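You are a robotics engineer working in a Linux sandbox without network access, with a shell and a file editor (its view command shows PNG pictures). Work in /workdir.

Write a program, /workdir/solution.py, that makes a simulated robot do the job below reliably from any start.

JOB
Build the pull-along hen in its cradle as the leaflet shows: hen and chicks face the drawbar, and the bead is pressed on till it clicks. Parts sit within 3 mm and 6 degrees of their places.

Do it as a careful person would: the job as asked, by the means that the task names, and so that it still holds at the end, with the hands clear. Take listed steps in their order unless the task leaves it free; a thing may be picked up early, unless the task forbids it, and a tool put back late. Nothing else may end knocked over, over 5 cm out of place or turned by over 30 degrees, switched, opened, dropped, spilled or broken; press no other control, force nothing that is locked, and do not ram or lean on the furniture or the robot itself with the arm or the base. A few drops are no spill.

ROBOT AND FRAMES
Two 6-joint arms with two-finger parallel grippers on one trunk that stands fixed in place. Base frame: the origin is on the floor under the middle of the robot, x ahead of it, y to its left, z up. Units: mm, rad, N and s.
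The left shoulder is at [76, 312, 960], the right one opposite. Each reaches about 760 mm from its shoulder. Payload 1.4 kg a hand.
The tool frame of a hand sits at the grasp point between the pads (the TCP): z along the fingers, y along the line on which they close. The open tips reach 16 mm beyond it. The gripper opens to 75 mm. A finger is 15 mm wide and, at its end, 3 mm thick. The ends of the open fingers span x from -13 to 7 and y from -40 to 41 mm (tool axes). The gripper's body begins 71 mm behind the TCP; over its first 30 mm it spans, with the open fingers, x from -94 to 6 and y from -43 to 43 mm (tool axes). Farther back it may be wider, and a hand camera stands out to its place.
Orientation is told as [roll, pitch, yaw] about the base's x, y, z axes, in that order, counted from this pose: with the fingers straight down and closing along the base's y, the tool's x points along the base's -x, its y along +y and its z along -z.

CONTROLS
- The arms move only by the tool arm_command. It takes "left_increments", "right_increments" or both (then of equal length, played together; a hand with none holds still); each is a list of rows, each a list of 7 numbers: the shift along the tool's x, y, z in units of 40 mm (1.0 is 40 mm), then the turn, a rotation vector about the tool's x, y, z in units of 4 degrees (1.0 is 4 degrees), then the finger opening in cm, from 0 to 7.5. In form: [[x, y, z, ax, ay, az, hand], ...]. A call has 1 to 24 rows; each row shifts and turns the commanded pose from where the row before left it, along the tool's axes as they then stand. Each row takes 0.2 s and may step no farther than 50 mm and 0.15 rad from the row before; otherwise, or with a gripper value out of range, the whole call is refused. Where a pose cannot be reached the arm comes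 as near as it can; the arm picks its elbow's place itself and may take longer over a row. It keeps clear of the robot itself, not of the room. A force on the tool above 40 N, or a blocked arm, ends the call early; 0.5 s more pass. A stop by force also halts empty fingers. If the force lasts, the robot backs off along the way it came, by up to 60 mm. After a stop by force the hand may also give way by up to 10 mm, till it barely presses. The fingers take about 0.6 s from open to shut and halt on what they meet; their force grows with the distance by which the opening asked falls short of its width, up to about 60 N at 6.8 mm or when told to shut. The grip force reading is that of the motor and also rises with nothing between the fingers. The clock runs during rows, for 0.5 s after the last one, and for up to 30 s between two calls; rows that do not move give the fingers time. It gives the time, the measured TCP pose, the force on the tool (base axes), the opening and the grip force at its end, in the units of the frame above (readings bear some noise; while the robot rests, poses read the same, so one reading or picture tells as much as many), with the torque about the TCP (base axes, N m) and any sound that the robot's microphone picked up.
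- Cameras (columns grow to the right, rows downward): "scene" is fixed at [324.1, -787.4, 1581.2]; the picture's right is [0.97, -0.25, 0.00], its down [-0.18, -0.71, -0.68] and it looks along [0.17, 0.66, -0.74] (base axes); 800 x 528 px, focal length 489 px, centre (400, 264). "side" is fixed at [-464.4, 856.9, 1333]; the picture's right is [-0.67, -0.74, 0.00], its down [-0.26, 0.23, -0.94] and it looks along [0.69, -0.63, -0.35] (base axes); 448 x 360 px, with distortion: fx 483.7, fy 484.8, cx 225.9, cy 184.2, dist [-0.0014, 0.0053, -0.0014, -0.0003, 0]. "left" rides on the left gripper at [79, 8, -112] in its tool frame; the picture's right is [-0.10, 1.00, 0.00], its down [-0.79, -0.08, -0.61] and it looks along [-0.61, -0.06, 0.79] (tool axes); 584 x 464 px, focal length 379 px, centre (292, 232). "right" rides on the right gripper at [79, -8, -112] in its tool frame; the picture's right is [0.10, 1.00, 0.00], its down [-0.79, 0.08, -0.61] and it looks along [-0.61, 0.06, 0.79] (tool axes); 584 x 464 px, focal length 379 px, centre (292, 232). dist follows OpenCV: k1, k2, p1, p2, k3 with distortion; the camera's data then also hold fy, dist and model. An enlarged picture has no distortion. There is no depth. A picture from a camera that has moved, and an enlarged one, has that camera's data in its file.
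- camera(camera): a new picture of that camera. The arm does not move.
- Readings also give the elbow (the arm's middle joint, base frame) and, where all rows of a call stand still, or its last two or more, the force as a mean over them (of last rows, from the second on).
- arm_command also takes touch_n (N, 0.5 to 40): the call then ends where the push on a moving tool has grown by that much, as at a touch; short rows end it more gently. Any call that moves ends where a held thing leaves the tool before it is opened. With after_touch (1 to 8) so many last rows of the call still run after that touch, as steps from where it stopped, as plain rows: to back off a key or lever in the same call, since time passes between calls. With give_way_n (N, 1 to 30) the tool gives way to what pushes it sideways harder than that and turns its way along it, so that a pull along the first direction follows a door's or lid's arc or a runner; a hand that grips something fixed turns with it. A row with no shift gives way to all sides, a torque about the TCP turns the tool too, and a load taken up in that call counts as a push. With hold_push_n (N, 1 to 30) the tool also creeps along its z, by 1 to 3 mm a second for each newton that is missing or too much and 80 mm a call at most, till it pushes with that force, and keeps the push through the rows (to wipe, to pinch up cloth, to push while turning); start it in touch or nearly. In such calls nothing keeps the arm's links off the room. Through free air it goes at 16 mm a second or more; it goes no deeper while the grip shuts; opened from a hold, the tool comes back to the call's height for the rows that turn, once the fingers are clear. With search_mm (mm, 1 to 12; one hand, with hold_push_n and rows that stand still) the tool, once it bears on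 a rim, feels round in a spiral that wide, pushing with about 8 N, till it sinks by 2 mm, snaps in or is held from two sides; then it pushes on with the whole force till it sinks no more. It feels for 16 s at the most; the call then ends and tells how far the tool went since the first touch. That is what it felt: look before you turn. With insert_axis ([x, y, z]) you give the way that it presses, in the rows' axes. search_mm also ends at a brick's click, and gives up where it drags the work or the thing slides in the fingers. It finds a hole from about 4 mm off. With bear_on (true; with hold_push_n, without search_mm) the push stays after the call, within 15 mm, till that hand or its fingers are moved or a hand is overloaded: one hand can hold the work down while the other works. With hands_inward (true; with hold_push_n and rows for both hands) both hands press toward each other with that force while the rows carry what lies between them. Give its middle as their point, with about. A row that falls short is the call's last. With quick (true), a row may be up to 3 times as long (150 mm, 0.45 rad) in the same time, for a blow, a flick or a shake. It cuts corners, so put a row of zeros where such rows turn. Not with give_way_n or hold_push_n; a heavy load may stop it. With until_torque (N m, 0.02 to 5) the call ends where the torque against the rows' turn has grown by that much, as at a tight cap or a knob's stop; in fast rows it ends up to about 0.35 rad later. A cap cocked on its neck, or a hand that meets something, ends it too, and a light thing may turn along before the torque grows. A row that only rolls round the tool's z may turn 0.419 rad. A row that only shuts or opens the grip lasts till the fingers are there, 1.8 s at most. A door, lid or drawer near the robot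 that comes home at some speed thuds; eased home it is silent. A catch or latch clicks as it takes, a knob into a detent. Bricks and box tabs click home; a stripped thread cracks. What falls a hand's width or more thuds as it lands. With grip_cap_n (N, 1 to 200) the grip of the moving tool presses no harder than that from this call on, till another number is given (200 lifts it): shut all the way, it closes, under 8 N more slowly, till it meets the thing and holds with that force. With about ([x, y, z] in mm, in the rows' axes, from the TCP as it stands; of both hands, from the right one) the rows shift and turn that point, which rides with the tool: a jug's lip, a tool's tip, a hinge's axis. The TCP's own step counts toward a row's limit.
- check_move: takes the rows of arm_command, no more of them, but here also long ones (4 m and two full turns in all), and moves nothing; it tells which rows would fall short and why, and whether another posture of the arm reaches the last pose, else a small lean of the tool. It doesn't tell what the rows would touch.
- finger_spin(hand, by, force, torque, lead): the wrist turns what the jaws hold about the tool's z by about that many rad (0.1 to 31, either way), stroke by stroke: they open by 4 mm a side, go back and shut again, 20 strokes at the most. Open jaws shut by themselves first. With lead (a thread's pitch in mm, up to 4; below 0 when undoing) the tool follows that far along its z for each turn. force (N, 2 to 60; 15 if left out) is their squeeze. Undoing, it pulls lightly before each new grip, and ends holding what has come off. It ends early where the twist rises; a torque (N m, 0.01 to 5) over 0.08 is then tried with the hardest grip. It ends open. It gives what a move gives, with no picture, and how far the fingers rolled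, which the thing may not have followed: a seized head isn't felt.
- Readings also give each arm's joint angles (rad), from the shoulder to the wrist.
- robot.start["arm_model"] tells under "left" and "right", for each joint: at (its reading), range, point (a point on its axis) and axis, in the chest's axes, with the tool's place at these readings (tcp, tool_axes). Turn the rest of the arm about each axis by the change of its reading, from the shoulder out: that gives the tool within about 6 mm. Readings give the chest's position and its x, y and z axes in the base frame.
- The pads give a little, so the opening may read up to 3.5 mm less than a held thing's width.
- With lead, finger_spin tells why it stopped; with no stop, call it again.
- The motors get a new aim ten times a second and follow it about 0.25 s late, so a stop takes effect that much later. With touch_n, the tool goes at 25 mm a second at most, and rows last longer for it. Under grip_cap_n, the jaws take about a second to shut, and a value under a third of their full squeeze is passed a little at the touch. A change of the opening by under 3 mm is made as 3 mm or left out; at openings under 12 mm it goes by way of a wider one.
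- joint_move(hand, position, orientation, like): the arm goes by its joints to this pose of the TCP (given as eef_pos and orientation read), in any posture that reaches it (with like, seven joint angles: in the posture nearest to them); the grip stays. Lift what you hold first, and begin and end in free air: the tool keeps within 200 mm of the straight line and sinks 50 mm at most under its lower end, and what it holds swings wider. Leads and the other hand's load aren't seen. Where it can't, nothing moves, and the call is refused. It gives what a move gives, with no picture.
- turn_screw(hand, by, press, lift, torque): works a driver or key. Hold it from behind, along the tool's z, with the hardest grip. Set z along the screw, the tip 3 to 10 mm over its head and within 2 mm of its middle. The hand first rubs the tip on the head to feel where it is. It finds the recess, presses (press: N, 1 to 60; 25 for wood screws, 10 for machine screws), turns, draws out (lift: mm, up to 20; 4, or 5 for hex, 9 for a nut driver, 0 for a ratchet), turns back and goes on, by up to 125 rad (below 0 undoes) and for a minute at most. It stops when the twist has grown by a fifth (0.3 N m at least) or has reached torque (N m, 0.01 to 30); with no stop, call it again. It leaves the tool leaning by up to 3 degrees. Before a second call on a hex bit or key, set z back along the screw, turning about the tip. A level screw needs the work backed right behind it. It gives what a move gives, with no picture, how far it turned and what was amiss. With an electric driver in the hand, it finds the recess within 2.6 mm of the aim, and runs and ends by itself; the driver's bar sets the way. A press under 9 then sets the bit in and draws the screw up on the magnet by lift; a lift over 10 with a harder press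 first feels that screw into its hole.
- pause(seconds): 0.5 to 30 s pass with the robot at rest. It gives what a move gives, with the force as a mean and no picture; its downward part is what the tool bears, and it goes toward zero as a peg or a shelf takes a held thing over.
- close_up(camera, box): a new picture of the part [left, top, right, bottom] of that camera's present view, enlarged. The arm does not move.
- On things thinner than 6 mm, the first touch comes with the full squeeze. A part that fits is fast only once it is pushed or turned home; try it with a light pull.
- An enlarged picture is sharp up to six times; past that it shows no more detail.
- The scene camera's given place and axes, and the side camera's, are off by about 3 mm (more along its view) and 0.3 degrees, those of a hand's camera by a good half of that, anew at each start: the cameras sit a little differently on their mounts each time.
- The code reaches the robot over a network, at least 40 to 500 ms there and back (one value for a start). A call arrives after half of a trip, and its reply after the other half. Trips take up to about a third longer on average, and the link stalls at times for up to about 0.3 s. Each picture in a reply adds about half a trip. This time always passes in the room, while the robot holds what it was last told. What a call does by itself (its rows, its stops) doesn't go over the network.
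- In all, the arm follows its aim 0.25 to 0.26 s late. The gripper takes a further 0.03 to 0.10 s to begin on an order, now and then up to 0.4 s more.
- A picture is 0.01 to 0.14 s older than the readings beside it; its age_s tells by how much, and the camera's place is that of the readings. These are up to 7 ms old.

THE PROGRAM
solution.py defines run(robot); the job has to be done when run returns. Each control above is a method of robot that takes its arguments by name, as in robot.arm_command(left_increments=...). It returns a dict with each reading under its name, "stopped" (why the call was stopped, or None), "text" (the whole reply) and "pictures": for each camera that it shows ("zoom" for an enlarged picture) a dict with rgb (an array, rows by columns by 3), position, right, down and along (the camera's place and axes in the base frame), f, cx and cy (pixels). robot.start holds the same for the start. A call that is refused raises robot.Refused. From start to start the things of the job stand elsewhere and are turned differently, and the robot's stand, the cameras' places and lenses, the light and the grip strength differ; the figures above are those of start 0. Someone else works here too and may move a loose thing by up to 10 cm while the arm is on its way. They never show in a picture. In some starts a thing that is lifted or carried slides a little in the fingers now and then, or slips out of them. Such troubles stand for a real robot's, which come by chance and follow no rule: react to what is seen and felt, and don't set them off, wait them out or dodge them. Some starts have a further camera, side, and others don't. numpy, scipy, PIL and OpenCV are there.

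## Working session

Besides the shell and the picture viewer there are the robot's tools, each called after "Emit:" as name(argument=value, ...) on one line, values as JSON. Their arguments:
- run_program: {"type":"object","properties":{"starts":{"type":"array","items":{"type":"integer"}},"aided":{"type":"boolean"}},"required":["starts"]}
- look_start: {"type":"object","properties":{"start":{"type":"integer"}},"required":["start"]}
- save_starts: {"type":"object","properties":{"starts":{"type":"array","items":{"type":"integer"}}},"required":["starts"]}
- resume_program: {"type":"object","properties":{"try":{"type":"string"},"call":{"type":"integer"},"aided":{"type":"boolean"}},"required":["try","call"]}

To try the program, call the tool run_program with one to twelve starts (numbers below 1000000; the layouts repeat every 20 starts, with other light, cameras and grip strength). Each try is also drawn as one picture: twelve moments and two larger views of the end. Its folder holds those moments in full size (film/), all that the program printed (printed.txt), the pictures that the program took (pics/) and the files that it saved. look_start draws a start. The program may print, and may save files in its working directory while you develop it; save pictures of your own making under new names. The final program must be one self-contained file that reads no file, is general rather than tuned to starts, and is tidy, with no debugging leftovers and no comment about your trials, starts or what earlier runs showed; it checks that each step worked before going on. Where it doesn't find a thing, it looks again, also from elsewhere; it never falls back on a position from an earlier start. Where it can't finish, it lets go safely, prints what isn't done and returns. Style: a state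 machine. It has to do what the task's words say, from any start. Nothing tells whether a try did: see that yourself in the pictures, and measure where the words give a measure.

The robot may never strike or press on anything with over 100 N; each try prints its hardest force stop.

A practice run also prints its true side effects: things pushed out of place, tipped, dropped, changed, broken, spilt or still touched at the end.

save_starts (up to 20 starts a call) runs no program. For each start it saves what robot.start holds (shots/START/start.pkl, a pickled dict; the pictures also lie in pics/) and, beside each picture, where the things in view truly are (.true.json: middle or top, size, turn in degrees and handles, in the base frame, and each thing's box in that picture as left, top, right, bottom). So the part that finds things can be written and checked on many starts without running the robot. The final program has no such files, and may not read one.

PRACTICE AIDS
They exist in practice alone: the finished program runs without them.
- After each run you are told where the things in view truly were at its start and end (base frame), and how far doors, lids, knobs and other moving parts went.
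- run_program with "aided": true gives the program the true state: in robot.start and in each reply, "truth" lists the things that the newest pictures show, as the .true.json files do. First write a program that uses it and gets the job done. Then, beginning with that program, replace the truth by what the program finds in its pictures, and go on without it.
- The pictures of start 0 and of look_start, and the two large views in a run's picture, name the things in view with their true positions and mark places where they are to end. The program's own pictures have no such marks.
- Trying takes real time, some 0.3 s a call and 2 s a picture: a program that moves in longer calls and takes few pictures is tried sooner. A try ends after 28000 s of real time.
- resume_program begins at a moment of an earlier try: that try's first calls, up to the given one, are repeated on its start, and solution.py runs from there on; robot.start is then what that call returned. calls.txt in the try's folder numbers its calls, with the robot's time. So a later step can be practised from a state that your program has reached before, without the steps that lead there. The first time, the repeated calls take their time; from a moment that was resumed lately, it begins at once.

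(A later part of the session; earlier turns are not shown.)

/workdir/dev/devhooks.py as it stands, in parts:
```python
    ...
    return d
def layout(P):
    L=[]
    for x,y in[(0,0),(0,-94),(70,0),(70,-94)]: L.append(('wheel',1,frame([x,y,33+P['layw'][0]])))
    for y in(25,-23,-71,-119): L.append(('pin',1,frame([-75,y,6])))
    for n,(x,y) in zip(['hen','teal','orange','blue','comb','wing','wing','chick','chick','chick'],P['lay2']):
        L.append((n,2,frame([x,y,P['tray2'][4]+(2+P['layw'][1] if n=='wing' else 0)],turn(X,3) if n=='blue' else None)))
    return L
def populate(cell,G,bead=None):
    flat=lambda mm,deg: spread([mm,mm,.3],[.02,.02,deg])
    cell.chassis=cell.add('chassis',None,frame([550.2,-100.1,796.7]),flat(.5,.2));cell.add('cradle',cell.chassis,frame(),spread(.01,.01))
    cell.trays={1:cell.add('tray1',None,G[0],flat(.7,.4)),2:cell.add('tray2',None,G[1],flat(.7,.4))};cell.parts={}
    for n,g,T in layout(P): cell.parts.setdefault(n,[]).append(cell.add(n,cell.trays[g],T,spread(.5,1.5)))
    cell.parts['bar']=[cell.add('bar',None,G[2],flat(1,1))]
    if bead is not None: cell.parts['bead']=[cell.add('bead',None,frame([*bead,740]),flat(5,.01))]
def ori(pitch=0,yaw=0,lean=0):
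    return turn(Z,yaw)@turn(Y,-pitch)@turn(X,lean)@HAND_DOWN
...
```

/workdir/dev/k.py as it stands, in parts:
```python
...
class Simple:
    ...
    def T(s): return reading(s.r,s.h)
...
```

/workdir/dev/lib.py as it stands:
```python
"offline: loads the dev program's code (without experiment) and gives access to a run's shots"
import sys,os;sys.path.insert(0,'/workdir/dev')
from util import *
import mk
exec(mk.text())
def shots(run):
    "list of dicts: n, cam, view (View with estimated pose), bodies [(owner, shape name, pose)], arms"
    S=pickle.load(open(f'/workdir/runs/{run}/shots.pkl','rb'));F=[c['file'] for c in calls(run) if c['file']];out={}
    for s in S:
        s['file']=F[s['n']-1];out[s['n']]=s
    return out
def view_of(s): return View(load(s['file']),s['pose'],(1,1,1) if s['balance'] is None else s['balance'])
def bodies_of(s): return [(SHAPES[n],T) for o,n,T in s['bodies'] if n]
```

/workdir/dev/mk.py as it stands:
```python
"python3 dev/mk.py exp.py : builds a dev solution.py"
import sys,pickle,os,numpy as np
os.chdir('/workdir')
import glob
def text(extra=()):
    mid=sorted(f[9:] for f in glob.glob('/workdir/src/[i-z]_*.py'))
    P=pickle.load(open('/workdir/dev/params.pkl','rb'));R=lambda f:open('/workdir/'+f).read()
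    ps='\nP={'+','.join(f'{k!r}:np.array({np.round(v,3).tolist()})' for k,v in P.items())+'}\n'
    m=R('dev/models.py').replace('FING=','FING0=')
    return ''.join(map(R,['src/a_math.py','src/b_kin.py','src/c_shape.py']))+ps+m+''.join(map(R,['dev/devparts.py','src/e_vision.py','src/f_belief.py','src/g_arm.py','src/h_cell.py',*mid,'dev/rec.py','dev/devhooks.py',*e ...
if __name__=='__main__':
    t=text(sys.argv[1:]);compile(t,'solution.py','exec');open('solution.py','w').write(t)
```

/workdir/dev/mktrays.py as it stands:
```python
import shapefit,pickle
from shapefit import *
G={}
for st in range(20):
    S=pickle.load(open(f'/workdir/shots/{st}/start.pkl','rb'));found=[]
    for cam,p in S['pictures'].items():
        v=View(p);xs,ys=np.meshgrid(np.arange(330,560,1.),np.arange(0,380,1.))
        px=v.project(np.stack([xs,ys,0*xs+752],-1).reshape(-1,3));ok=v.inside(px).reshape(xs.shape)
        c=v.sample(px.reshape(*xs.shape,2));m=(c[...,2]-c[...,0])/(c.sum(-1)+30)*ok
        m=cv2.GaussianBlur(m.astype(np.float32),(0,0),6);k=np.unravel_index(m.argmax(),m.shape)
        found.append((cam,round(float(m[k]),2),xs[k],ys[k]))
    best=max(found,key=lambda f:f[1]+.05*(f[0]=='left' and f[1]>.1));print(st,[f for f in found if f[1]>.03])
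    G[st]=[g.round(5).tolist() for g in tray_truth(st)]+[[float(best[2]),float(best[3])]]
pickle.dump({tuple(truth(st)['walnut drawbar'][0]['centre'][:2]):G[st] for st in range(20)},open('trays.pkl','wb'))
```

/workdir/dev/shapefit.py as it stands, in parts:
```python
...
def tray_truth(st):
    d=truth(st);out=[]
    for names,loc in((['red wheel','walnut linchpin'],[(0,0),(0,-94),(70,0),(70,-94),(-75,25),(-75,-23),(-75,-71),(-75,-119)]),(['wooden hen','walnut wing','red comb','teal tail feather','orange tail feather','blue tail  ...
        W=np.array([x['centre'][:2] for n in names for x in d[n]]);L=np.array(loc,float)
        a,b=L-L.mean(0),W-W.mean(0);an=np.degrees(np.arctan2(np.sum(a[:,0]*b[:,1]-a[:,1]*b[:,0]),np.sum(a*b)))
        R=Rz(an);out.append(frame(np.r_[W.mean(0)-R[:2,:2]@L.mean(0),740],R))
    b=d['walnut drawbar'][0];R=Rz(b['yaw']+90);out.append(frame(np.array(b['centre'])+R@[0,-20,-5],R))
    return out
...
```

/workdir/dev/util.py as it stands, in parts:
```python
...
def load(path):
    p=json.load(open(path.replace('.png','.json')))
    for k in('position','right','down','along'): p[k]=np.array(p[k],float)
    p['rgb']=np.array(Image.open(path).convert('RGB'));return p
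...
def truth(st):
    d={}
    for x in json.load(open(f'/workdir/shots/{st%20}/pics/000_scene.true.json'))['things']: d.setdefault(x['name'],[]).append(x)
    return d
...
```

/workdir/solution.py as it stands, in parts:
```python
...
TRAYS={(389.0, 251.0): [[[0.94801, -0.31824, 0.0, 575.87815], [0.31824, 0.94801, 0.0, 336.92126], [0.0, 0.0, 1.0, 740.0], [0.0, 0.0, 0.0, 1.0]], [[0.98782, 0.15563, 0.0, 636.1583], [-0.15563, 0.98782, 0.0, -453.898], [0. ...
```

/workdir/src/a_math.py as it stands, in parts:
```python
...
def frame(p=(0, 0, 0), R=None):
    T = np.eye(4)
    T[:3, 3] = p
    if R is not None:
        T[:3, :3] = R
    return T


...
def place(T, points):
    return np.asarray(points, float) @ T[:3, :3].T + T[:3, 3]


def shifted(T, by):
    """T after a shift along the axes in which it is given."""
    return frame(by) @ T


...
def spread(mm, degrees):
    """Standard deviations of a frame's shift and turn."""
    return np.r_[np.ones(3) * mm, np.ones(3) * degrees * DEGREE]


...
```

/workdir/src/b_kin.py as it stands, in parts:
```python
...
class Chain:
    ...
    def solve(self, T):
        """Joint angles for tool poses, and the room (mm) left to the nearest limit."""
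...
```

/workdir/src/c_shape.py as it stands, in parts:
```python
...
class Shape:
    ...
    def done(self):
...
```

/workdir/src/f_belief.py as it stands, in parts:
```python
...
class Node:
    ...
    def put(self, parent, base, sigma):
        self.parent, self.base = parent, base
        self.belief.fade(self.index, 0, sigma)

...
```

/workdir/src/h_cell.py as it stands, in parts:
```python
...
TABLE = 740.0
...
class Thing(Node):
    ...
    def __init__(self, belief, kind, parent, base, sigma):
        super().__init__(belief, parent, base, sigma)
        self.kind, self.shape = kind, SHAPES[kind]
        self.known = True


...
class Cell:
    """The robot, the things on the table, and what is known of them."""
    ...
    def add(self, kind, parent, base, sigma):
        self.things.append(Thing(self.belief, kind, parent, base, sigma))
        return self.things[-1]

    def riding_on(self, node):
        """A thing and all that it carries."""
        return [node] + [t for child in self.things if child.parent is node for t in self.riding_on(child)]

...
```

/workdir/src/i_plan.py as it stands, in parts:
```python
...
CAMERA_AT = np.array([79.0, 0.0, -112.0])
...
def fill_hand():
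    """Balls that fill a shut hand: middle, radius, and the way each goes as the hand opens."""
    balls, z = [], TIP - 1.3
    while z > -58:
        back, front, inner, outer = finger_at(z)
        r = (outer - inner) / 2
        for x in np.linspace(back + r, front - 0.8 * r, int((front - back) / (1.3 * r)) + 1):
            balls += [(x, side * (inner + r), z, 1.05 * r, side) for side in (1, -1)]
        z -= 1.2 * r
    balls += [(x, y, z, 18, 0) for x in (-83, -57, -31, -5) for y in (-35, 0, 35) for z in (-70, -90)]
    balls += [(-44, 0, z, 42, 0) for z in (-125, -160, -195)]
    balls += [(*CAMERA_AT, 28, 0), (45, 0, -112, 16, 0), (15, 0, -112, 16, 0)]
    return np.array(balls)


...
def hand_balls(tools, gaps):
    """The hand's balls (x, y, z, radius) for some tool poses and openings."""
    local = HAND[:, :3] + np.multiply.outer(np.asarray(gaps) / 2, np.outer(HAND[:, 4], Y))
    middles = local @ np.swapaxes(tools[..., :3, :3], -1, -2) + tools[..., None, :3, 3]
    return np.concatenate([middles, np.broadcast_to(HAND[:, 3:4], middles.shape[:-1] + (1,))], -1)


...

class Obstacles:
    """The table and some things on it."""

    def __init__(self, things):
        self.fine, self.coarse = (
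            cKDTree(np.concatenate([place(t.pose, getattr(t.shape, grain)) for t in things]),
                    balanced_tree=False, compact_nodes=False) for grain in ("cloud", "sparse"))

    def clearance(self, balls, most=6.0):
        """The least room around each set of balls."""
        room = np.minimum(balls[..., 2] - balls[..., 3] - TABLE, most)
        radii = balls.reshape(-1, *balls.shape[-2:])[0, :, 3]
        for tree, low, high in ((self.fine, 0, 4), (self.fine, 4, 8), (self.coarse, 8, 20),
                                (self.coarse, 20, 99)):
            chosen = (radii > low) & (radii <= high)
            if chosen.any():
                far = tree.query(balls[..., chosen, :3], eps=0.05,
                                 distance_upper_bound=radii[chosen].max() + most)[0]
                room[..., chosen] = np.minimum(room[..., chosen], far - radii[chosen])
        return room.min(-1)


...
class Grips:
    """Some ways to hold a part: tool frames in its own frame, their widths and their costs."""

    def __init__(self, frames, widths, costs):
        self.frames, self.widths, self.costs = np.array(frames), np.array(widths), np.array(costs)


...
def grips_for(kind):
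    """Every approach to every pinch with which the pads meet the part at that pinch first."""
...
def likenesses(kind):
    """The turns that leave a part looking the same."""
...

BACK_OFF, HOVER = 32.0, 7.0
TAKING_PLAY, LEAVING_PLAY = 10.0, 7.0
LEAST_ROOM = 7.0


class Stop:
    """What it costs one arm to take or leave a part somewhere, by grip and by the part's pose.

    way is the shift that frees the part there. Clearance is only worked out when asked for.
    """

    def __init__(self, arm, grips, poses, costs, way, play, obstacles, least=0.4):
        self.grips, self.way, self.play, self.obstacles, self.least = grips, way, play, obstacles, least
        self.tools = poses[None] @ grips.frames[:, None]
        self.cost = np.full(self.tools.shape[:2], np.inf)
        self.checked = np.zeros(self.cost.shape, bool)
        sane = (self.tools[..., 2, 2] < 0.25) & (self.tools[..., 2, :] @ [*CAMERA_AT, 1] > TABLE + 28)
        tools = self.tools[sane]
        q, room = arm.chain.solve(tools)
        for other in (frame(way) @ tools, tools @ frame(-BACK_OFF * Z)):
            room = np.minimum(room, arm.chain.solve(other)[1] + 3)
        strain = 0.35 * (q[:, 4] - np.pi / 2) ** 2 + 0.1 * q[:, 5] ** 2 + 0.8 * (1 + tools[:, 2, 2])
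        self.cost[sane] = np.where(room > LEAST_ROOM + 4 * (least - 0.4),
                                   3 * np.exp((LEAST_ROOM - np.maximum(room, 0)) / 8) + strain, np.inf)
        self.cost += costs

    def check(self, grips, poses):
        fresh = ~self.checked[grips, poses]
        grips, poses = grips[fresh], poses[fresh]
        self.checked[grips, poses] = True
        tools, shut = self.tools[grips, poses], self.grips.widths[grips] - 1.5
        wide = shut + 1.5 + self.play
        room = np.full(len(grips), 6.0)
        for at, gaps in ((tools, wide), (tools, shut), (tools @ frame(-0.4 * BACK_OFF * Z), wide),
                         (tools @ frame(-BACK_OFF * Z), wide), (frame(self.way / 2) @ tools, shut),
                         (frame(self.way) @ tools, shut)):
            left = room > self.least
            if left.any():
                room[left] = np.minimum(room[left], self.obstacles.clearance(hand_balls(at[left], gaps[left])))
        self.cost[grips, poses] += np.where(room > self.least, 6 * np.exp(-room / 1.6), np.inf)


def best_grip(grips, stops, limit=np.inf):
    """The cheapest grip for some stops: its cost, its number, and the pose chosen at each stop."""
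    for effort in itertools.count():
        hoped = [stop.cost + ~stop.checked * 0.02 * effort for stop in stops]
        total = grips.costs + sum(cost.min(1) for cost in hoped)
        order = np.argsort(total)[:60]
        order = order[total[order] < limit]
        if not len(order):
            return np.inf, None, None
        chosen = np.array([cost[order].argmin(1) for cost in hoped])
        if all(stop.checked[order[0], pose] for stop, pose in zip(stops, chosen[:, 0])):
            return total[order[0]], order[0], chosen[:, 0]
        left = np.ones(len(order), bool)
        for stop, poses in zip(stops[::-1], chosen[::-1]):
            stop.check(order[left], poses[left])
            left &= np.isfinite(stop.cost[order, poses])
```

```bash
cd /workdir && sed -i "s/best=max(found,key=lambda f:f\[1\]+.05\*(f\[0\]=='left' and f\[1\]>.1))/best=max(found,key=lambda f:f[1]+.2*(f[0]=='scene' and f[1]>.045))/" dev/mktrays.py && (cd dev && python3 mktrays.py >/dev/null) && cat > src/j_route.py <<'E'


# ---------------------------------------------------------------- the kit

class Seat:
    """A place for a part on its host. The part leaves it along out, after depth mm."""

    def __init__(self, name, kind, host, at, out, depth, shorts=(0,)):
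        self.name, self.kind, self.host, self.local = name, kind, host, frame(at)
        self.local_out, self.depth, self.shorts = out, depth, shorts
        self.part = None

    @property
    def pose(self):
        return self.host.pose @ self.local

    @property
    def out(self):
        return self.host.pose[:3, :3] @ self.local_out

    def variants(self):
        """Poses in which a part may be let go here, and their costs."""
        turns = likenesses(self.kind)
        poses = np.concatenate([shifted(self.pose, self.out * short) @ turns for short in self.shorts])
        return poses, 0.6 * np.repeat(self.shorts, len(turns))


def leaflet(chassis, hen):
    """The seats in the leaflet's order."""
    corners = [("rear right", 1, -108), ("rear left", -1, -108), ("front right", 1, 108), ("front left", -1, 108)]
    return [
        *(Seat(name + " wheel", "wheel", chassis, (42.5 * side, y, -10.9), side * X, 42.5)
          for name, side, y in corners),
        *(Seat(name + " linchpin", "pin", chassis, (63.5 * side, y, -22.1), Z, 19.2, (0, 3, 6))
          for name, side, y in corners),
        Seat("drawbar", "bar", chassis, (0, 154.8, 0), Z, 20),
        Seat("bead", "bead", chassis, (0, 154.8, 8.9), Z, 11),
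        Seat("hen", "hen", chassis, (0, 65.9, 0), Z, 16),
        *(Seat(name + " wing", "wing", hen, (15.9 * side, 5, 46.2), side * X, 14.1, (0, 3, 6))
          for name, side in (("right", 1), ("left", -1))),
        *(Seat(kind + " feather", kind, hen, (0, y, 78.3), Z, 14)
          for kind, y in (("blue", -38.8), ("orange", -20.8), ("teal", -3.4))),
        Seat("comb", "comb", hen, (0, 38, 122.3), Z, 11),
        *(Seat(name + " chick", "chick", chassis, (0, y, 0), Z, 15.6)
          for name, y in (("first", -50), ("second", -99), ("third", -148))),
    ]


# For each tray: the kind of each part, its place, and how deep it stands in the tray.
TRAY_LAYOUT = {
    "tray1": [("wheel", (x, y, 32.5), 12.5) for x in (0, 70) for y in (0, -94)]
             + [("pin", (-75, y, 6), 11) for y in (25, -23, -71, -119)],
    "tray2": [("hen", (0.8, -6.3, 21.9), 16), ("teal", (-74.1, 77.5, 21.9), 14),
              ("orange", (-74.1, 9.5, 21.9), 14), ("blue", (-74.2, -57.4, 21.9), 14),
              ("comb", (-149.1, 69.2, 21.9), 11)]
             + [("wing", (-149.1, y, 25.4), 15) for y in (3.4, -72.5)]
             + [("chick", (-219.1, y, 21.9), 15.6) for y in (64.6, -3.3, -71.3)],
}


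# ---------------------------------------------------------------- choosing routes

RELAY_COST = 6.0


class Move:
    """One arm takes a part with some tool pose and leaves it in a seat."""

    def __init__(self, cost=np.inf, arm=None, part=None, grip=None, width=None, seat=None):
        self.cost, self.arm, self.part, self.grip, self.width, self.seat = cost, arm, part, grip, width, seat


class Routes:
    """Works out how a part can get to a seat, with things as they stand."""

    def __init__(self, cell, part, least):
        self.cell, self.part, self.least = cell, part, least
        self.grips = grips_for(part.kind)
        carried = cell.riding_on(part)
        self.obstacles = Obstacles([t for t in cell.things if t.known and t not in carried])
        self.stops = {}

    def stop(self, arm, seat, taking):
        """With no seat, the part is taken where it is."""
        key = arm, seat, taking
        if key not in self.stops:
            if seat is None:
                poses, costs, seat = self.part.pose @ likenesses(self.part.kind), 0, self.part.seat
            elif taking:
                poses, costs = seat.pose @ likenesses(seat.kind), 0
            else:
                poses, costs = seat.variants()
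            way = 20 * Z if seat is None else seat.out * (seat.depth + HOVER)
            self.stops[key] = Stop(arm, self.grips, poses, costs, way,
                                   TAKING_PLAY if taking else LEAVING_PLAY, self.obstacles, self.least)
        return self.stops[key]

    def direct(self, source, seat, limit=np.inf):
        best = Move(limit)
        for arm in self.cell.arms.values():
            taking = self.stop(arm, source, True)
            if not np.isfinite(taking.cost).any():
                continue
            cost, grip, poses = best_grip(self.grips, [taking, self.stop(arm, seat, False)], best.cost)
            if cost < best.cost:
                best = Move(cost, arm, self.part, likenesses(self.part.kind)[poses[0]] @ self.grips.frames[grip],
                            self.grips.widths[grip], seat)
        return best if best.arm else Move()

    def first_move(self, seat, relays, limit=np.inf):
        """The first move of the best route, with that route's whole cost."""
        best = self.direct(None, seat, limit)
        for relay in relays:
            budget = min(best.cost, limit) - RELAY_COST
            onward = self.direct(relay, seat, budget)
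            move = self.direct(None, relay, budget - onward.cost) if onward.arm else onward
            if move.arm:
                move.cost += onward.cost + RELAY_COST
                best = move
        return best
E
python3 - <<'E'
s=open('/workdir/src/h_cell.py').read()
s=s.replace("        self.known = True\n","        self.known, self.seat = True, None\n")
open('/workdir/src/h_cell.py','w').write(s)
s=open('/workdir/dev/devhooks.py').read()
i=s.index('def layout(P)');j=s.index('def ori(')
s=s[:i]+'''def populate(cell,G):
    flat=lambda mm,deg: spread([mm,mm,.3],[.02,.02,deg])
    cell.chassis=cell.add('chassis',None,frame([550.2,-100.1,796.7]),flat(.5,.2));cell.add('cradle',None,frame([550.2,-100.1,796.7]),flat(.5,.2))
    cell.trays={n:cell.add(n,None,np.array(g),flat(.7,.4)) for n,g in zip(TRAY_LAYOUT,G)};cell.parts={}
    for n,tray in cell.trays.items():
        for kind,at,depth in TRAY_LAYOUT[n]:
            s=Seat('tray',kind,tray,at,Z,depth);s.part=cell.add(kind,tray,s.local,spread(.5,1.5));s.part.seat=s;cell.parts.setdefault(kind,[]).append(s.part)
    cell.parts['bar']=[cell.add('bar',None,np.array(G[2]),flat(1,1))]
    cell.parts['bead']=[cell.add('bead',None,frame([*G[3],740]),flat(6,.01))]
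'''+s[j:]
open('/workdir/dev/devhooks.py','w').write(s)
E
cat > dev/plantest.py <<'E'
from lib import *
class Fake:
    def __init__(s,st): s.start=pickle.load(open(f'/workdir/shots/{st}/start.pkl','rb'))
def describe(T):
    z=T[:3,2];return f'dir {z.round(2)} close {T[:3,1].round(2)}'
for st in map(int,sys.argv[1:]):
    cell=Cell(Fake(st));populate(cell,TRAYS[tuple(truth(st)['walnut drawbar'][0]['centre'][:2])]);print('=== start',st)
    seats=leaflet(cell.chassis,cell.parts['hen'][0]);done=[]
    for seat in seats:
        while seat.part is None:
            t=time.time();best=Move()
            relays=[s for s in seats if s.kind==seat.kind and s.part is None and s is not seat]
            for part in cell.parts[seat.kind]:
                if part in done: continue
                m=Routes(cell,part,.4).first_move(seat,relays,best.cost)
                if m.cost<best.cost: best=m
            if not best.arm:
                print(f'{seat.name:22s} NONE {time.time()-t:.1f}s');part=next(p for p in cell.parts[seat.kind] if p not in done);best=Move(0,None,part,None,0,seat)
            else: print(f'{seat.name:22s} {best.arm.side:5s} cost {best.cost:4.1f} w {best.width:4.1f} {"" if best.seat is seat else "VIA "+best.seat.name}',describe(best.part.pose@best.grip),f'{time.time()-t:.1f}s')
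            p=best.part;p.put(best.seat.host,best.seat.local,spread(.1,.1))
            if p.seat: p.seat.part=None
            p.seat=best.seat;best.seat.part=p
        done.append(seat.part)
E
cd dev && python3 plantest.py 0
```

```text
=== start 0
rear right wheel       left  cost 13.6 w 56.0 VIA front left wheel dir [ 0.63  0.21 -0.74] close [-0.32  0.95 -0.  ] 6.6s
rear right wheel       right cost  6.5 w 56.0  dir [ 0.5   0.   -0.87] close [0. 1. 0.] 4.1s
rear left wheel        left  cost  2.8 w 56.0  dir [ 0.77  0.26 -0.59] close [-0.32  0.95 -0.  ] 1.7s
front right wheel      NONE 3.0s
front left wheel       left  cost  1.1 w 56.0  dir [ 0.63  0.21 -0.74] close [-0.32  0.95 -0.  ] 0.4s
rear right linchpin    left  cost 11.1 w 13.0 VIA front left linchpin dir [ 0.4   0.05 -0.91] close [-0.11  0.99  0.  ] 4.4s
rear right linchpin    right cost  3.2 w 13.0  dir [ 0.41 -0.   -0.91] close [0. 1. 0.] 0.9s
rear left linchpin     left  cost  2.9 w 13.0  dir [ 0.81 -0.08 -0.59] close [0.09 1.   0.  ] 0.7s
front right linchpin   left  cost  7.0 w 13.0  dir [ 0.67 -0.06 -0.74] close [0.09 1.   0.  ] 0.7s
front left linchpin    left  cost  1.9 w 13.0  dir [ 0.39 -0.12 -0.91] close [0.3  0.95 0.  ] 0.5s
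drawbar                left  cost  7.6 w 24.7  dir [-0.02 -0.1  -0.99] close [-0.98  0.17  0.  ] 0.2s
bead                   left  cost  1.4 w 23.0  dir [ 0.33 -0.24 -0.91] close [0.59 0.81 0.  ] 0.5s
hen                    right cost  3.7 w 33.0  dir [ 0.73 -0.12 -0.67] close [0.16 0.99 0.  ] 0.6s
right wing             NONE 0.7s
left wing              NONE 0.1s
blue feather           right cost  3.4 w 19.8  dir [ 0.68  0.52 -0.52] close [0.1  0.63 0.77] 0.1s
orange feather         NONE 0.1s
teal feather           NONE 0.1s
comb                   right cost  5.6 w 38.1  dir [ 0.66 -0.1  -0.74] close [0.16 0.99 0.  ] 0.1s
first chick            right cost  0.9 w 14.0  dir [ 0.05  0.31 -0.95] close [ 0.99 -0.16  0.  ] 0.3s
second chick           right cost  0.8 w 14.0  dir [ 0.03  0.21 -0.98] close [ 0.99 -0.16  0.  ] 0.2s
third chick            right cost  0.9 w 14.0  dir [ 0.02  0.1  -0.99] close [ 0.99 -0.16  0.  ] 0.2s
```

```bash
cd /workdir/dev && cat > diag.py <<'E'
from lib import *
class Fake:
    def __init__(s,st): s.start=pickle.load(open(f'/workdir/shots/{st}/start.pkl','rb'))
def upto(st,name):
    cell=Cell(Fake(st));populate(cell,TRAYS[tuple(truth(st)['walnut drawbar'][0]['centre'][:2])])
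    seats=leaflet(cell.chassis,cell.parts['hen'][0]);done=[]
    for seat in seats:
        p=next(p for p in cell.parts[seat.kind] if p not in done)
        if seat.name==name: return cell,seats,seat,[p for p in cell.parts[seat.kind] if p not in done]
        p.put(seat.host,seat.local,spread(.1,.1));p.seat=seat;seat.part=p;done.append(p)
def report(stop,label,pose0=0):
    g=stop.grips;ok=np.isfinite(stop.cost[:,pose0]);idx=np.nonzero(ok)[0];stop.check(idx,np.full(len(idx),pose0));ok2=np.isfinite(stop.cost[:,pose0])
    print(' ',label,'reach',ok.sum(),'clear',ok2.sum())
    key=np.round(g.widths,1)*1000+np.round(g.costs-np.array([{4.5:.8,8:0,13:.2}.get(0,0)]*len(g.costs)),0)*0
    for w in np.unique(np.round(g.widths,1)):
        m=np.round(g.widths,1)==w
        ang=np.degrees(np.arctan2(g.frames[:,0,2],-g.frames[:,2,2])) if w>15 or stop_kind in('pin',) else np.degrees(np.arctan2(g.frames[:,1,2],-g.frames[:,2,2]))
        f=lambda k:(np.unique(np.round(ang[m&k])).astype(int)[[0,-1]].tolist() if (m&k).any() else '-')
        print('     w',w,'reach',f(ok),'clear',f(ok2),'min cost',np.round(stop.cost[m,pose0].min(),1))
if __name__=='__main__':
    cell,seats,seat,parts=upto(int(sys.argv[1]),sys.argv[2]);stop_kind=seat.kind
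    R=Routes(cell,parts[0],.4)
    for arm in cell.arms.values():
        report(R.stop(arm,None,True),arm.side+' take');report(R.stop(arm,seat,False),arm.side+' put')
E
python3 diag.py 0 'front right wheel'; python3 diag.py 0 'left wing'; python3 diag.py 0 'right wing';python3 diag.py 0 'orange feather'
```

```text
  left take reach 48 clear 20
     w 13.9 reach - clear - min cost inf
     w 56.0 reach [24, 54] clear [24, 42] min cost 0.3
  left put reach 28 clear 0
     w 13.9 reach - clear - min cost inf
     w 56.0 reach [42, 60] clear - min cost inf
  right take reach 0 clear 0
     w 13.9 reach - clear - min cost inf
     w 56.0 reach - clear - min cost inf
  right put reach 27 clear 0
     w 13.9 reach - clear - min cost inf
     w 56.0 reach [48, 60] clear - min cost inf
  left take reach 0 clear 0
     w 10.0 reach - clear - min cost inf
     w 33.9 reach - clear - min cost inf
     w 35.5 reach - clear - min cost inf
     w 48.4 reach - clear - min cost inf
     w 58.8 reach - clear - min cost inf
  left put reach 156 clear 4
     w 10.0 reach [-90, -30] clear - min cost inf
     w 33.9 reach [0, 78] clear - min cost inf
     w 35.5 reach [87, 91] clear [89, 90] min cost 5.3
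     w 48.4 reach - clear - min cost inf
     w 58.8 reach [24, 90] clear [84, 90] min cost 5.1
  right take reach 380 clear 136
     w 10.0 reach [-72, 30] clear [-42, 30] min cost 0.3
     w 33.9 reach [75, 78] clear - min cost inf
     w 35.5 reach - clear - min cost inf
     w 48.4 reach - clear - min cost inf
     w 58.8 reach [-6, 54] clear [6, 6] min cost 3.9
  right put reach 280 clear 2
     w 10.0 reach [12, 78] clear - min cost inf
     w 33.9 reach - clear - min cost inf
     w 35.5 reach [31, 94] clear - min cost inf
     w 48.4 reach - clear - min cost inf
     w 58.8 reach [30, 90] clear [84, 90] min cost 5.2
  left take reach 0 clear 0
     w 10.0 reach - clear - min cost inf
     w 33.9 reach - clear - min cost inf
     w 35.5 reach - clear - min cost inf
     w 48.4 reach - clear - min cost inf
     w 58.8 reach - clear - min cost inf
  left put reach 118 clear 0
     w 10.0 reach [-90, -48] clear - min cost inf
     w 33.9 reach [0, 78] clear - min cost inf
     w 35.5 reach [86, 129] clear - min cost inf
     w 48.4 reach - clear - min cost inf
     w 58.8 reach [36, 90] clear - min cost inf
  right take reach 424 clear 162
     w 10.0 reach [-66, 42] clear [-42, 42] min cost 0.3
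     w 33.9 reach - clear - min cost inf
     w 35.5 reach [81, 81] clear - min cost inf
     w 48.4 reach - clear - min cost inf
     w 58.8 reach [-6, 54] clear [0, 6] min cost 2.9
  right put reach 200 clear 0
     w 10.0 reach [42, 78] clear - min cost inf
     w 33.9 reach [120, 120] clear - min cost inf
     w 35.5 reach [31, 94] clear - min cost inf
     w 48.4 reach - clear - min cost inf
     w 58.8 reach [36, 90] clear - min cost inf
  left take reach 0 clear 0
     w 9.8 reach - clear - min cost inf
     w 21.2 reach - clear - min cost inf
  left put reach 65 clear 13
     w 9.8 reach [-96, -60] clear [-78, -60] min cost 1.2
     w 21.2 reach [62, 101] clear - min cost inf
  right take reach 59 clear 45
     w 9.8 reach [-36, 6] clear [-36, 6] min cost 2.3
     w 21.2 reach [19, 67] clear [19, 44] min cost 0.3
  right put reach 122 clear 25
     w 9.8 reach [24, 72] clear [30, 72] min cost 1.3
     w 21.2 reach [19, 90] clear - min cost inf
```

```bash
cd /workdir && tail -12 runs/010_start7/log.txt | cut -c1-400; ls runs/010_start7/pics | tail -4; grep -n "wing" runs/010_start7/log.txt | cut -c1-200 | head -20
```

```text
    #81 left pin exp 35 cnt 29 sup 0.88 d [-0.1  -0.09  0.06 -0.35  0.18  0.12] sd [0.99 0.29 0.76] 0.0s
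seat err [-9.32 -0.45 -1.3  -0.23  1.39 -0.05]
    #82 left chassis exp 353 cnt 219 sup 0.61 d [ 0.04 -0.82  0.29  0.02 -0.22  0.34] sd [0.2  0.09 0.18] 0.1s
    #82 left tray1 exp 54 cnt 52 sup 1.00 d [ 0.3  -0.89  0.08 -0.1  -0.07 -0.03] sd [0.51 0.13 0.42] 0.0s
    #82 left tray2 exp 75 cnt 30 sup 0.39 d [ 0.07 -0.08  0.49 -0.04  0.01  0.01] sd [0.57 0.37 0.4 ] 0.0s
    #82 left pin exp 42 cnt 14 sup 0.36 d [-1.3   0.47 -1.46 -0.67 -2.38  0.05] sd [1.75 0.57 1.55] 0.0s
RESULT pin [-9.05 -0.42  0.19 -0.24  1.4   0.06]
-15 [398.67 -15.2  900.49] [399.71  30.19 899.42] 18.871331301071848 0]]
-10 [399.74  -9.93 899.87] [399.71  30.19 899.42] 13.55225740118976 0]]
-5 [400.45  -5.24 899.37] [399.71  30.19 899.42] 8.933312741428713 0]]
0 [400.95  -2.84 898.21] [399.71  30.19 899.42] 6.851211697170854 0]]
5 [401.92  -0.02 897.14] [399.71  30.19 899.42] 5.252000493855004 0]]
342_zoom.json
342_zoom.png
363_zoom.json
363_zoom.png
95:===== wing
99:    #43 right wing exp 36 cnt 38 sup 0.95 d [ 0.08 -0.18  0.03 -0.06  0.36 -0.13] sd [0.57 0.17 0.32] 0.0s
105:    #44 right wing exp 22 cnt 23 sup 1.00 d [ 0.01  0.18 -0.21 -0.04  0.21 -0.12] sd [0.61 0.2  0.28] 0.0s
113:    #45 right wing exp 55 cnt 11 sup 0.20 d [-0.12  0.24 -0.14 -1.22  0.25 -0.43] sd [0.99 0.3  0.52] 0.0s
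119:    #48 right wing exp 52 cnt 6 sup 0.11 d [-0.23  0.38  0.28  1.19  0.17  0.28] sd [1.12 0.44 0.59] 0.0s
128:    #49 right wing exp 22 cnt 13 sup 0.54 d [ 0.14 -1.77  1.39 -1.05 -1.99  1.37] sd [1.71 0.53 0.92] 0.0s
133:    #50 right wing exp 36 cnt 14 sup 0.41 d [ 2.3  -3.    5.77 -3.99  2.07  2.76] sd [2.17 0.56 0.95] 0.0s
134:RESULT wing [ 1.52 -0.63  1.42  0.12 -0.46  0.25]
```

```bash
cd /workdir && python3 - <<'E'
s=open('src/i_plan.py').read()
s=s.replace("balls += [(*CAMERA_AT, 28, 0), (45, 0, -112, 16, 0), (15, 0, -112, 16, 0)]","balls += [(80, y, -112, 17, 0) for y in (-8, 8)] + [(x, 0, -112, 12, 0) for x in (15, 35, 55)]")
i=s.index('class Obstacles');j=s.index('    def clearance')
s=s[:i]+'''class Obstacles:
    """Some bodies, each a (shape, pose) pair, above a floor."""

    def __init__(self, bodies, floor=TABLE):
        self.floor = floor
        self.fine, self.coarse = (
            cKDTree(np.concatenate([place(pose, getattr(shape, grain)) for shape, pose in bodies]),
                    balanced_tree=False, compact_nodes=False) for grain in ("cloud", "sparse"))

'''+s[j:]
s=s.replace("balls[..., 3] - TABLE, most","balls[..., 3] - self.floor, most")
i=s.index('BACK_OFF, HOVER')
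s=s[:i]+'''BACK_OFF, HOVER = 32.0, 7.0
TAKING_PLAY, LEAVING_PLAY = 10.0, 7.0
LEAST_ROOM = 7.0


def strain(arm, tools, ways=()):
    """What it costs an arm to work at some tool poses; endless where it cannot."""
    q, room = arm.chain.solve(tools)
    for other in [tools @ frame(-BACK_OFF * Z)] + [frame(way) @ tools for way in ways]:
        room = np.minimum(room, arm.chain.solve(other)[1] + 3)
    cost = 0.35 * (q[:, 4] - np.pi / 2) ** 2 + 0.1 * q[:, 5] ** 2 + 0.8 * (1 + tools[:, 2, 2])
    return np.where(room > LEAST_ROOM, cost + 3 * np.exp((LEAST_ROOM - np.maximum(room, 0)) / 8), np.inf)


def least_room(checks, least):
    """The least clearance over some checks, each (obstacles, tool poses, openings)."""
    room = np.full(len(checks[0][1]), 6.0)
    for obstacles, tools, gaps in checks:
        left = room > least
        if left.any():
            room[left] = np.minimum(room[left], obstacles.clearance(hand_balls(tools[left], gaps[left])))
    return room


class Stop:
    """What it costs one arm to take or leave a part somewhere, by grip and by the part's pose.

    way is the shift that frees the part there. Clearance is only worked out when asked for.
    """

    def __init__(self, arm, grips, poses, costs, way, play, obstacles, least):
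        self.grips, self.poses, self.way, self.play = grips, poses, way, play
        self.obstacles, self.least = obstacles, least
        self.tools = poses[None] @ grips.frames[:, None]
        self.cost = np.full(self.tools.shape[:2], np.inf)
        self.checked = np.zeros(self.cost.shape, bool)
        sane = (self.tools[..., 2, 2] < 0.25) & (self.tools[..., 2, :] @ [*CAMERA_AT, 1] > TABLE + 18)
        self.cost[sane] = strain(arm, self.tools[sane], [way])
        self.cost += costs

    def check(self, grips, poses):
        fresh = ~self.checked[grips, poses] & np.isfinite(self.cost[grips, poses])
        grips, poses = grips[fresh], poses[fresh]
        self.checked[grips, poses] = True
        tools, shut = self.tools[grips, poses], self.grips.widths[grips] - 1.5
        wide = shut + 1.5 + self.play
        room = least_room([(self.obstacles, at, gaps) for at, gaps in (
            (tools, wide), (tools, shut), (tools @ frame(-0.4 * BACK_OFF * Z), wide),
            (tools @ frame(-BACK_OFF * Z), wide), (frame(self.way / 2) @ tools, shut),
            (frame(self.way) @ tools, shut))], self.least)
        self.cost[grips, poses] += np.where(room > self.least, 6 * np.exp(-room / 1.6), np.inf)

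    def workable(self, rounds=5):
        """The grips that work here, with their costs."""
        every = np.arange(len(self.cost))
        for _ in range(rounds):
            self.check(every, (self.cost + ~self.checked * 0.5).argmin(1))
        cost = np.where(self.checked, self.cost, np.inf)
        good = np.isfinite(cost.min(1))
        return Grips(self.grips.frames[good], self.grips.widths[good], (self.grips.costs + cost.min(1))[good],
                     cost.argmin(1)[good])


'''+s[s.index('def best_grip'):]
s=s.replace('''    def __init__(self, frames, widths, costs):
        self.frames, self.widths, self.costs = np.array(frames), np.array(widths), np.array(costs)
''','''    def __init__(self, frames, widths, costs, origins=None):
        self.frames, self.widths, self.costs = np.array(frames), np.array(widths), np.array(costs)
        self.origins = origins
''')
open('src/i_plan.py','w').write(s)

s=open('src/j_route.py').read()
s=s.replace("Obstacles([t for t in cell.things","Obstacles([(t.shape, t.pose) for t in cell.things")
open('src/j_route.py','w').write(s)
E
cat > dev/diag.py <<'E'
from lib import *
class Fake:
    def __init__(s,st): s.start=pickle.load(open(f'/workdir/shots/{st}/start.pkl','rb'))
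def upto(st,name):
    cell=Cell(Fake(st));populate(cell,TRAYS[tuple(truth(st)['walnut drawbar'][0]['centre'][:2])])
    seats=leaflet(cell.chassis,cell.parts['hen'][0]);done=[]
    for seat in seats:
        p=next(p for p in cell.parts[seat.kind] if p not in done)
        if seat.name==name: return cell,seats,seat,[p for p in cell.parts[seat.kind] if p not in done]
        p.put(seat.host,seat.local,spread(.1,.1));p.seat=seat;seat.part=p;done.append(p)
def report(stop,label):
    t=time.time();g=stop.workable();print(' ',label,len(g.costs),f'{time.time()-t:.1f}s')
    if not len(g.costs): return
    T=stop.poses[g.origins]@g.frames
    for w in np.unique(np.round(g.widths,1)):
        m=np.round(g.widths,1)==w;k=np.nonzero(m)[0][g.costs[m].argmin()]
        print('     w',w,'n',m.sum(),'min cost',np.round(g.costs[k],1),'dir',T[k,:3,2],'x',T[k,:3,0],'pose',g.origins[k])
if __name__=='__main__':
  for name in sys.argv[2:]:
    cell,seats,seat,parts=upto(int(sys.argv[1]),name);print(name)
    R=Routes(cell,parts[0],.4)
    for arm in cell.arms.values():
        report(R.stop(arm,None,True),arm.side+' take');report(R.stop(arm,seat,False),arm.side+' put')
E
cd dev; python3 diag.py 0 'front right wheel' 'left wing' 'right wing' 'orange feather' 'teal feather'
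```

```text
front right wheel
  left take 96 0.4s
     w 56.0 n 96 min cost 0.5 dir [ 0.56  0.19 -0.81] x [-0.77 -0.26 -0.59] pose 1
  left put 0 0.6s
  right take 0 0.0s
  right put 0 0.7s
left wing
  left take 0 0.0s
  left put 22 0.1s
     w 35.5 n 11 min cost 5.7 dir [ 0.99  0.1  -0.02] x [-0.1   0.98 -0.17] pose 1
     w 58.8 n 11 min cost 6.2 dir [ 0.74 -0.1  -0.66] x [-0.67 -0.12 -0.73] pose 1
  right take 139 0.3s
     w 10.0 n 138 min cost 0.4 dir [-0. -0. -1.] x [ 0.16  0.99 -0.  ] pose 0
     w 58.8 n 1 min cost 6.7 dir [ 0.08 -0.17 -0.98] x [-0.98  0.14 -0.1 ] pose 0
  right put 25 0.2s
     w 35.5 n 14 min cost 7.0 dir [ 0.74  0.66 -0.12] x [-0.67  0.73 -0.13] pose 1
     w 58.8 n 11 min cost 6.2 dir [ 0.74 -0.1  -0.66] x [-0.67 -0.12 -0.73] pose 1
right wing
  left take 0 0.0s
  left put 0 0.1s
  right take 165 0.3s
     w 10.0 n 163 min cost 0.4 dir [-0. -0. -1.] x [ 0.16  0.99 -0.  ] pose 0
     w 58.8 n 2 min cost 5.7 dir [-0.02 -0.15 -0.99] x [-0.99  0.16  0.  ] pose 0
  right put 0 0.1s
orange feather
  left take 0 0.0s
  left put 13 0.0s
     w 9.8 n 13 min cost 1.2 dir [ 0.   -0.91 -0.41] x [ 0.    0.41 -0.91] pose 0
  right take 46 0.1s
     w 9.8 n 31 min cost 2.8 dir [-0.02 -0.1  -0.99] x [-0.15 -0.98  0.1 ] pose 0
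     w 21.2 n 15 min cost 1.3 dir [ 0.45  0.26 -0.85] x [-0.88  0.29 -0.38] pose 0
  right put 25 0.0s
     w 9.8 n 25 min cost 1.4 dir [ 0.    0.81 -0.59] x [ 0.   -0.59 -0.81] pose 0
teal feather
  left take 0 0.0s
  left put 6 0.0s
     w 9.8 n 6 min cost 1.6 dir [ 0.   -0.87 -0.5 ] x [ 0.    0.5  -0.87] pose 0
  right take 35 0.1s
     w 9.8 n 17 min cost 3.2 dir [-0.02 -0.1  -0.99] x [ 0.15  0.98 -0.1 ] pose 0
     w 20.9 n 18 min cost 1.2 dir [ 0.4  -0.06 -0.91] x [-0.9   0.14 -0.41] pose 0
  right put 5 0.0s
     w 9.8 n 5 min cost 4.8 dir [ 0.    0.74 -0.67] x [ 0.   -0.67 -0.74] pose 0
```

```bash
cd /workdir/dev && cat > why.py <<'E'
from diag import *
def why(cell,stop,part,top=6):
    gi,pi=np.nonzero(np.isfinite(stop.cost));sel=np.random.default_rng(0).permutation(len(gi))[:3000];gi,pi=gi[sel],pi[sel]
    if not len(gi): print('   unreachable');return
    tools=stop.tools[gi,pi];shut=stop.grips.widths[gi]-1.5;wide=shut+1.5+stop.play
    checks=[(tools,wide),(tools,shut),(tools@frame(-.4*BACK_OFF*Z),wide),(tools@frame(-BACK_OFF*Z),wide),(frame(stop.way/2)@tools,shut),(frame(stop.way)@tools,shut)]
    room=np.array([stop.obstacles.clearance(hand_balls(a,g)) for a,g in checks]);seen=set()
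    for k in np.argsort(-room.min(0)):
        key=(round(shut[k]),*np.round(tools[k,:3,2]*3),np.sign(tools[k,0,0]))
        if key in seen: continue
        seen.add(key);c=room[:,k].argmin();B=hand_balls(checks[c][0][k],checks[c][1][k])
        d={t.kind+str(i):cKDTree(place(t.pose,t.shape.cloud)).query(B[:,:3])[0]-B[:,3] for i,t in enumerate(cell.things) if t is not part};d['table']=B[:,2]-B[:,3]-TABLE
        n=min(d,key=lambda n:d[n].min());b=d[n].argmin()
        print(f'   w {shut[k]+1.5:.0f} pose {pi[k]} cost {stop.cost[gi[k],pi[k]]:.1f} dir',tools[k,:3,2],'x',tools[k,:3,0],'tcp',tools[k,:3,3].round(),f'room {room[c,k]:.1f} check {c} {n} ball',HAND[b,:4].round(),'at',B[b,:3].round())
        if len(seen)>=top: break
if __name__=='__main__':
  for name in sys.argv[2:]:
    cell,seats,seat,parts=upto(int(sys.argv[1]),name);print(name)
    R=Routes(cell,parts[0],.4)
    for arm in cell.arms.values(): print(' ',arm.side);why(cell,R.stop(arm,seat,False),parts[0])
E
python3 why.py 0 'front right wheel' 'right wing'
```

```text
front right wheel
  left
   w 56 pose 31 cost 2.2 dir [ 0.67 -0.   -0.74] x [-0.74 -0.   -0.67] tcp [581.   8. 794.] room -2.0 check 1 chassis0 ball [2. 3. 1. 3.] at [580.  38. 792.]
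   w 56 pose 28 cost 2.9 dir [ 0.59 -0.17 -0.79] x [-0.81 -0.12 -0.57] tcp [586.  10. 795.] room -3.4 check 1 chassis0 ball [  4.   5. -13.   4.] at [575.  43. 796.]
   w 56 pose 57 cost 2.1 dir [ 0.5  -0.35 -0.79] x [-0.87 -0.2  -0.46] tcp [583.  12. 795.] room -5.3 check 0 chassis0 ball [  2.   7. -23.   6.] at [569.  55. 796.]
   w 56 pose 53 cost 1.2 dir [ 0.41 -0.68 -0.61] x [-0.91 -0.3  -0.27] tcp [588.  16. 793.] room -5.7 check 0 chassis0 ball [-10.  11. -38.   9.] at [581.  73. 787.]
   w 56 pose 32 cost 0.7 dir [ 0.91  0.08 -0.4 ] x [-0.41  0.19 -0.89] tcp [586.   7. 790.] room -6.0 check 0 chassis0 ball [ -1. -13. -48.  10.] at [543. -41. 801.]
   w 56 pose 54 cost 0.6 dir [ 0.5  -0.51 -0.7 ] x [-0.87 -0.29 -0.4 ] tcp [587.  14. 794.] room -6.2 check 0 chassis0 ball [  0.  11. -38.   9.] at [567.  67. 796.]
  right
   w 56 pose 0 cost 1.2 dir [ 0.74  0.   -0.67] x [-0.67  0.   -0.74] tcp [586.   8. 793.] room -2.5 check 1 chassis0 ball [ 4. -4. -9.  4.] at [576. -23. 796.]
   w 56 pose 4 cost 1.0 dir [ 0.59  0.33 -0.74] x [-0.81  0.24 -0.54] tcp [590.   4. 794.] room -4.7 check 0 chassis0 ball [ -4.  -7. -23.   6.] at [579. -40. 798.]
   w 56 pose 2 cost 0.6 dir [ 0.91  0.08 -0.4 ] x [-0.41  0.19 -0.89] tcp [586.   7. 790.] room -6.0 check 0 chassis0 ball [ -1. -13. -48.  10.] at [543. -41. 801.]
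   w 56 pose 7 cost 0.9 dir [ 0.5   0.51 -0.7 ] x [-0.87  0.29 -0.4 ] tcp [587.   2. 794.] room -6.1 check 1 chassis0 ball [  0. -11. -38.   9.] at [567. -48. 798.]
   w 56 pose 6 cost 1.1 dir [ 0.5   0.51 -0.7 ] x [-0.87  0.29 -0.4 ] tcp [589.   2. 794.] room -6.2 check 1 chassis0 ball [  0. -11. -38.   9.] at [569. -48. 798.]
   w 56 pose 34 cost 0.5 dir [ 0.87  0.2  -0.46] x [-0.5   0.35 -0.79] tcp [590.   8. 785.] room -9.2 check 4 chassis0 ball [  55.    0. -112.   12.] at [491.   5. 792.]
right wing
  left
   w 59 pose 0 cost 0.9 dir [ 0.99 -0.02 -0.1 ] x [-0.1  -0.16 -0.98] tcp [555. -30. 852.] room -6.2 check 5 hen12 ball [-19.  11. -38.   9.] at [540.  13. 868.]
   w 35 pose 0 cost 1.3 dir [ 1.  0. -0.] x [-0.    0.98 -0.17] tcp [555. -22. 843.] room -6.3 check 5 hen12 ball [-19.  11. -38.   9.] at [538. -37. 873.]
   w 10 pose 2 cost 6.0 dir [ 0.   -0.98 -0.21] x [ 0.    0.21 -0.98] tcp [572.  -1. 854.] room -6.5 check 1 hen12 ball [-49. -11. -38.   9.] at [557.  26. 909.]
   w 59 pose 1 cost 5.7 dir [0.99 0.02 0.1 ] x [ 0.1  -0.16 -0.98] tcp [558. -30. 849.] room -6.6 check 5 hen12 ball [-10. -11. -38.   9.] at [540. -68. 861.]
   w 10 pose 0 cost 3.7 dir [ 0.   -0.74 -0.67] x [ 0.   -0.67  0.74] tcp [566.  -4. 860.] room -6.7 check 0 hen12 ball [  0.  11. -38.   9.] at [547.  24. 886.]
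   w 35 pose 2 cost 5.1 dir [ 0.99 -0.1   0.02] x [ 0.1   0.98 -0.17] tcp [561. -21. 842.] room -6.7 check 5 hen12 ball [-39. -11. -38.   9.] at [540. -60. 821.]
  right
   w 35 pose 2 cost 6.4 dir [ 0.1   0.98 -0.17] x [-0.99  0.1  -0.02] tcp [570. -34. 845.] room -4.4 check 0 hen12 ball [ -5.   0. -70.  18.] at [ 568. -103.  857.]
   w 10 pose 0 cost 1.3 dir [ 0.    0.91 -0.41] x [ 0.   -0.41 -0.91] tcp [566. -58. 854.] room -5.1 check 4 hen12 ball [  0.  11. -38.   9.] at [562. -93. 870.]
   w 10 pose 0 cost 3.0 dir [ 0.    0.81 -0.59] x [ 0.   -0.59 -0.81] tcp [566. -57. 856.] room -5.4 check 2 hen12 ball [  2.   7. -23.   6.] at [550. -87. 876.]
   w 10 pose 0 cost 1.9 dir [ 0.    0.87 -0.5 ] x [ 0.   -0.5  -0.87] tcp [566. -20. 855.] room -6.0 check 4 hen12 ball [  0.  11. -38.   9.] at [562. -53. 873.]
   w 59 pose 0 cost 0.9 dir [ 0.99 -0.02 -0.1 ] x [-0.1  -0.16 -0.98] tcp [555. -30. 852.] room -6.2 check 5 hen12 ball [-19.  11. -38.   9.] at [540.  13. 868.]
   w 10 pose 2 cost 6.1 dir [ 0.    0.87 -0.5 ] x [ 0.   -0.5  -0.87] tcp [572. -57. 855.] room -6.3 check 1 hen12 ball [  0.  11. -38.   9.] at [557. -91. 874.]
```

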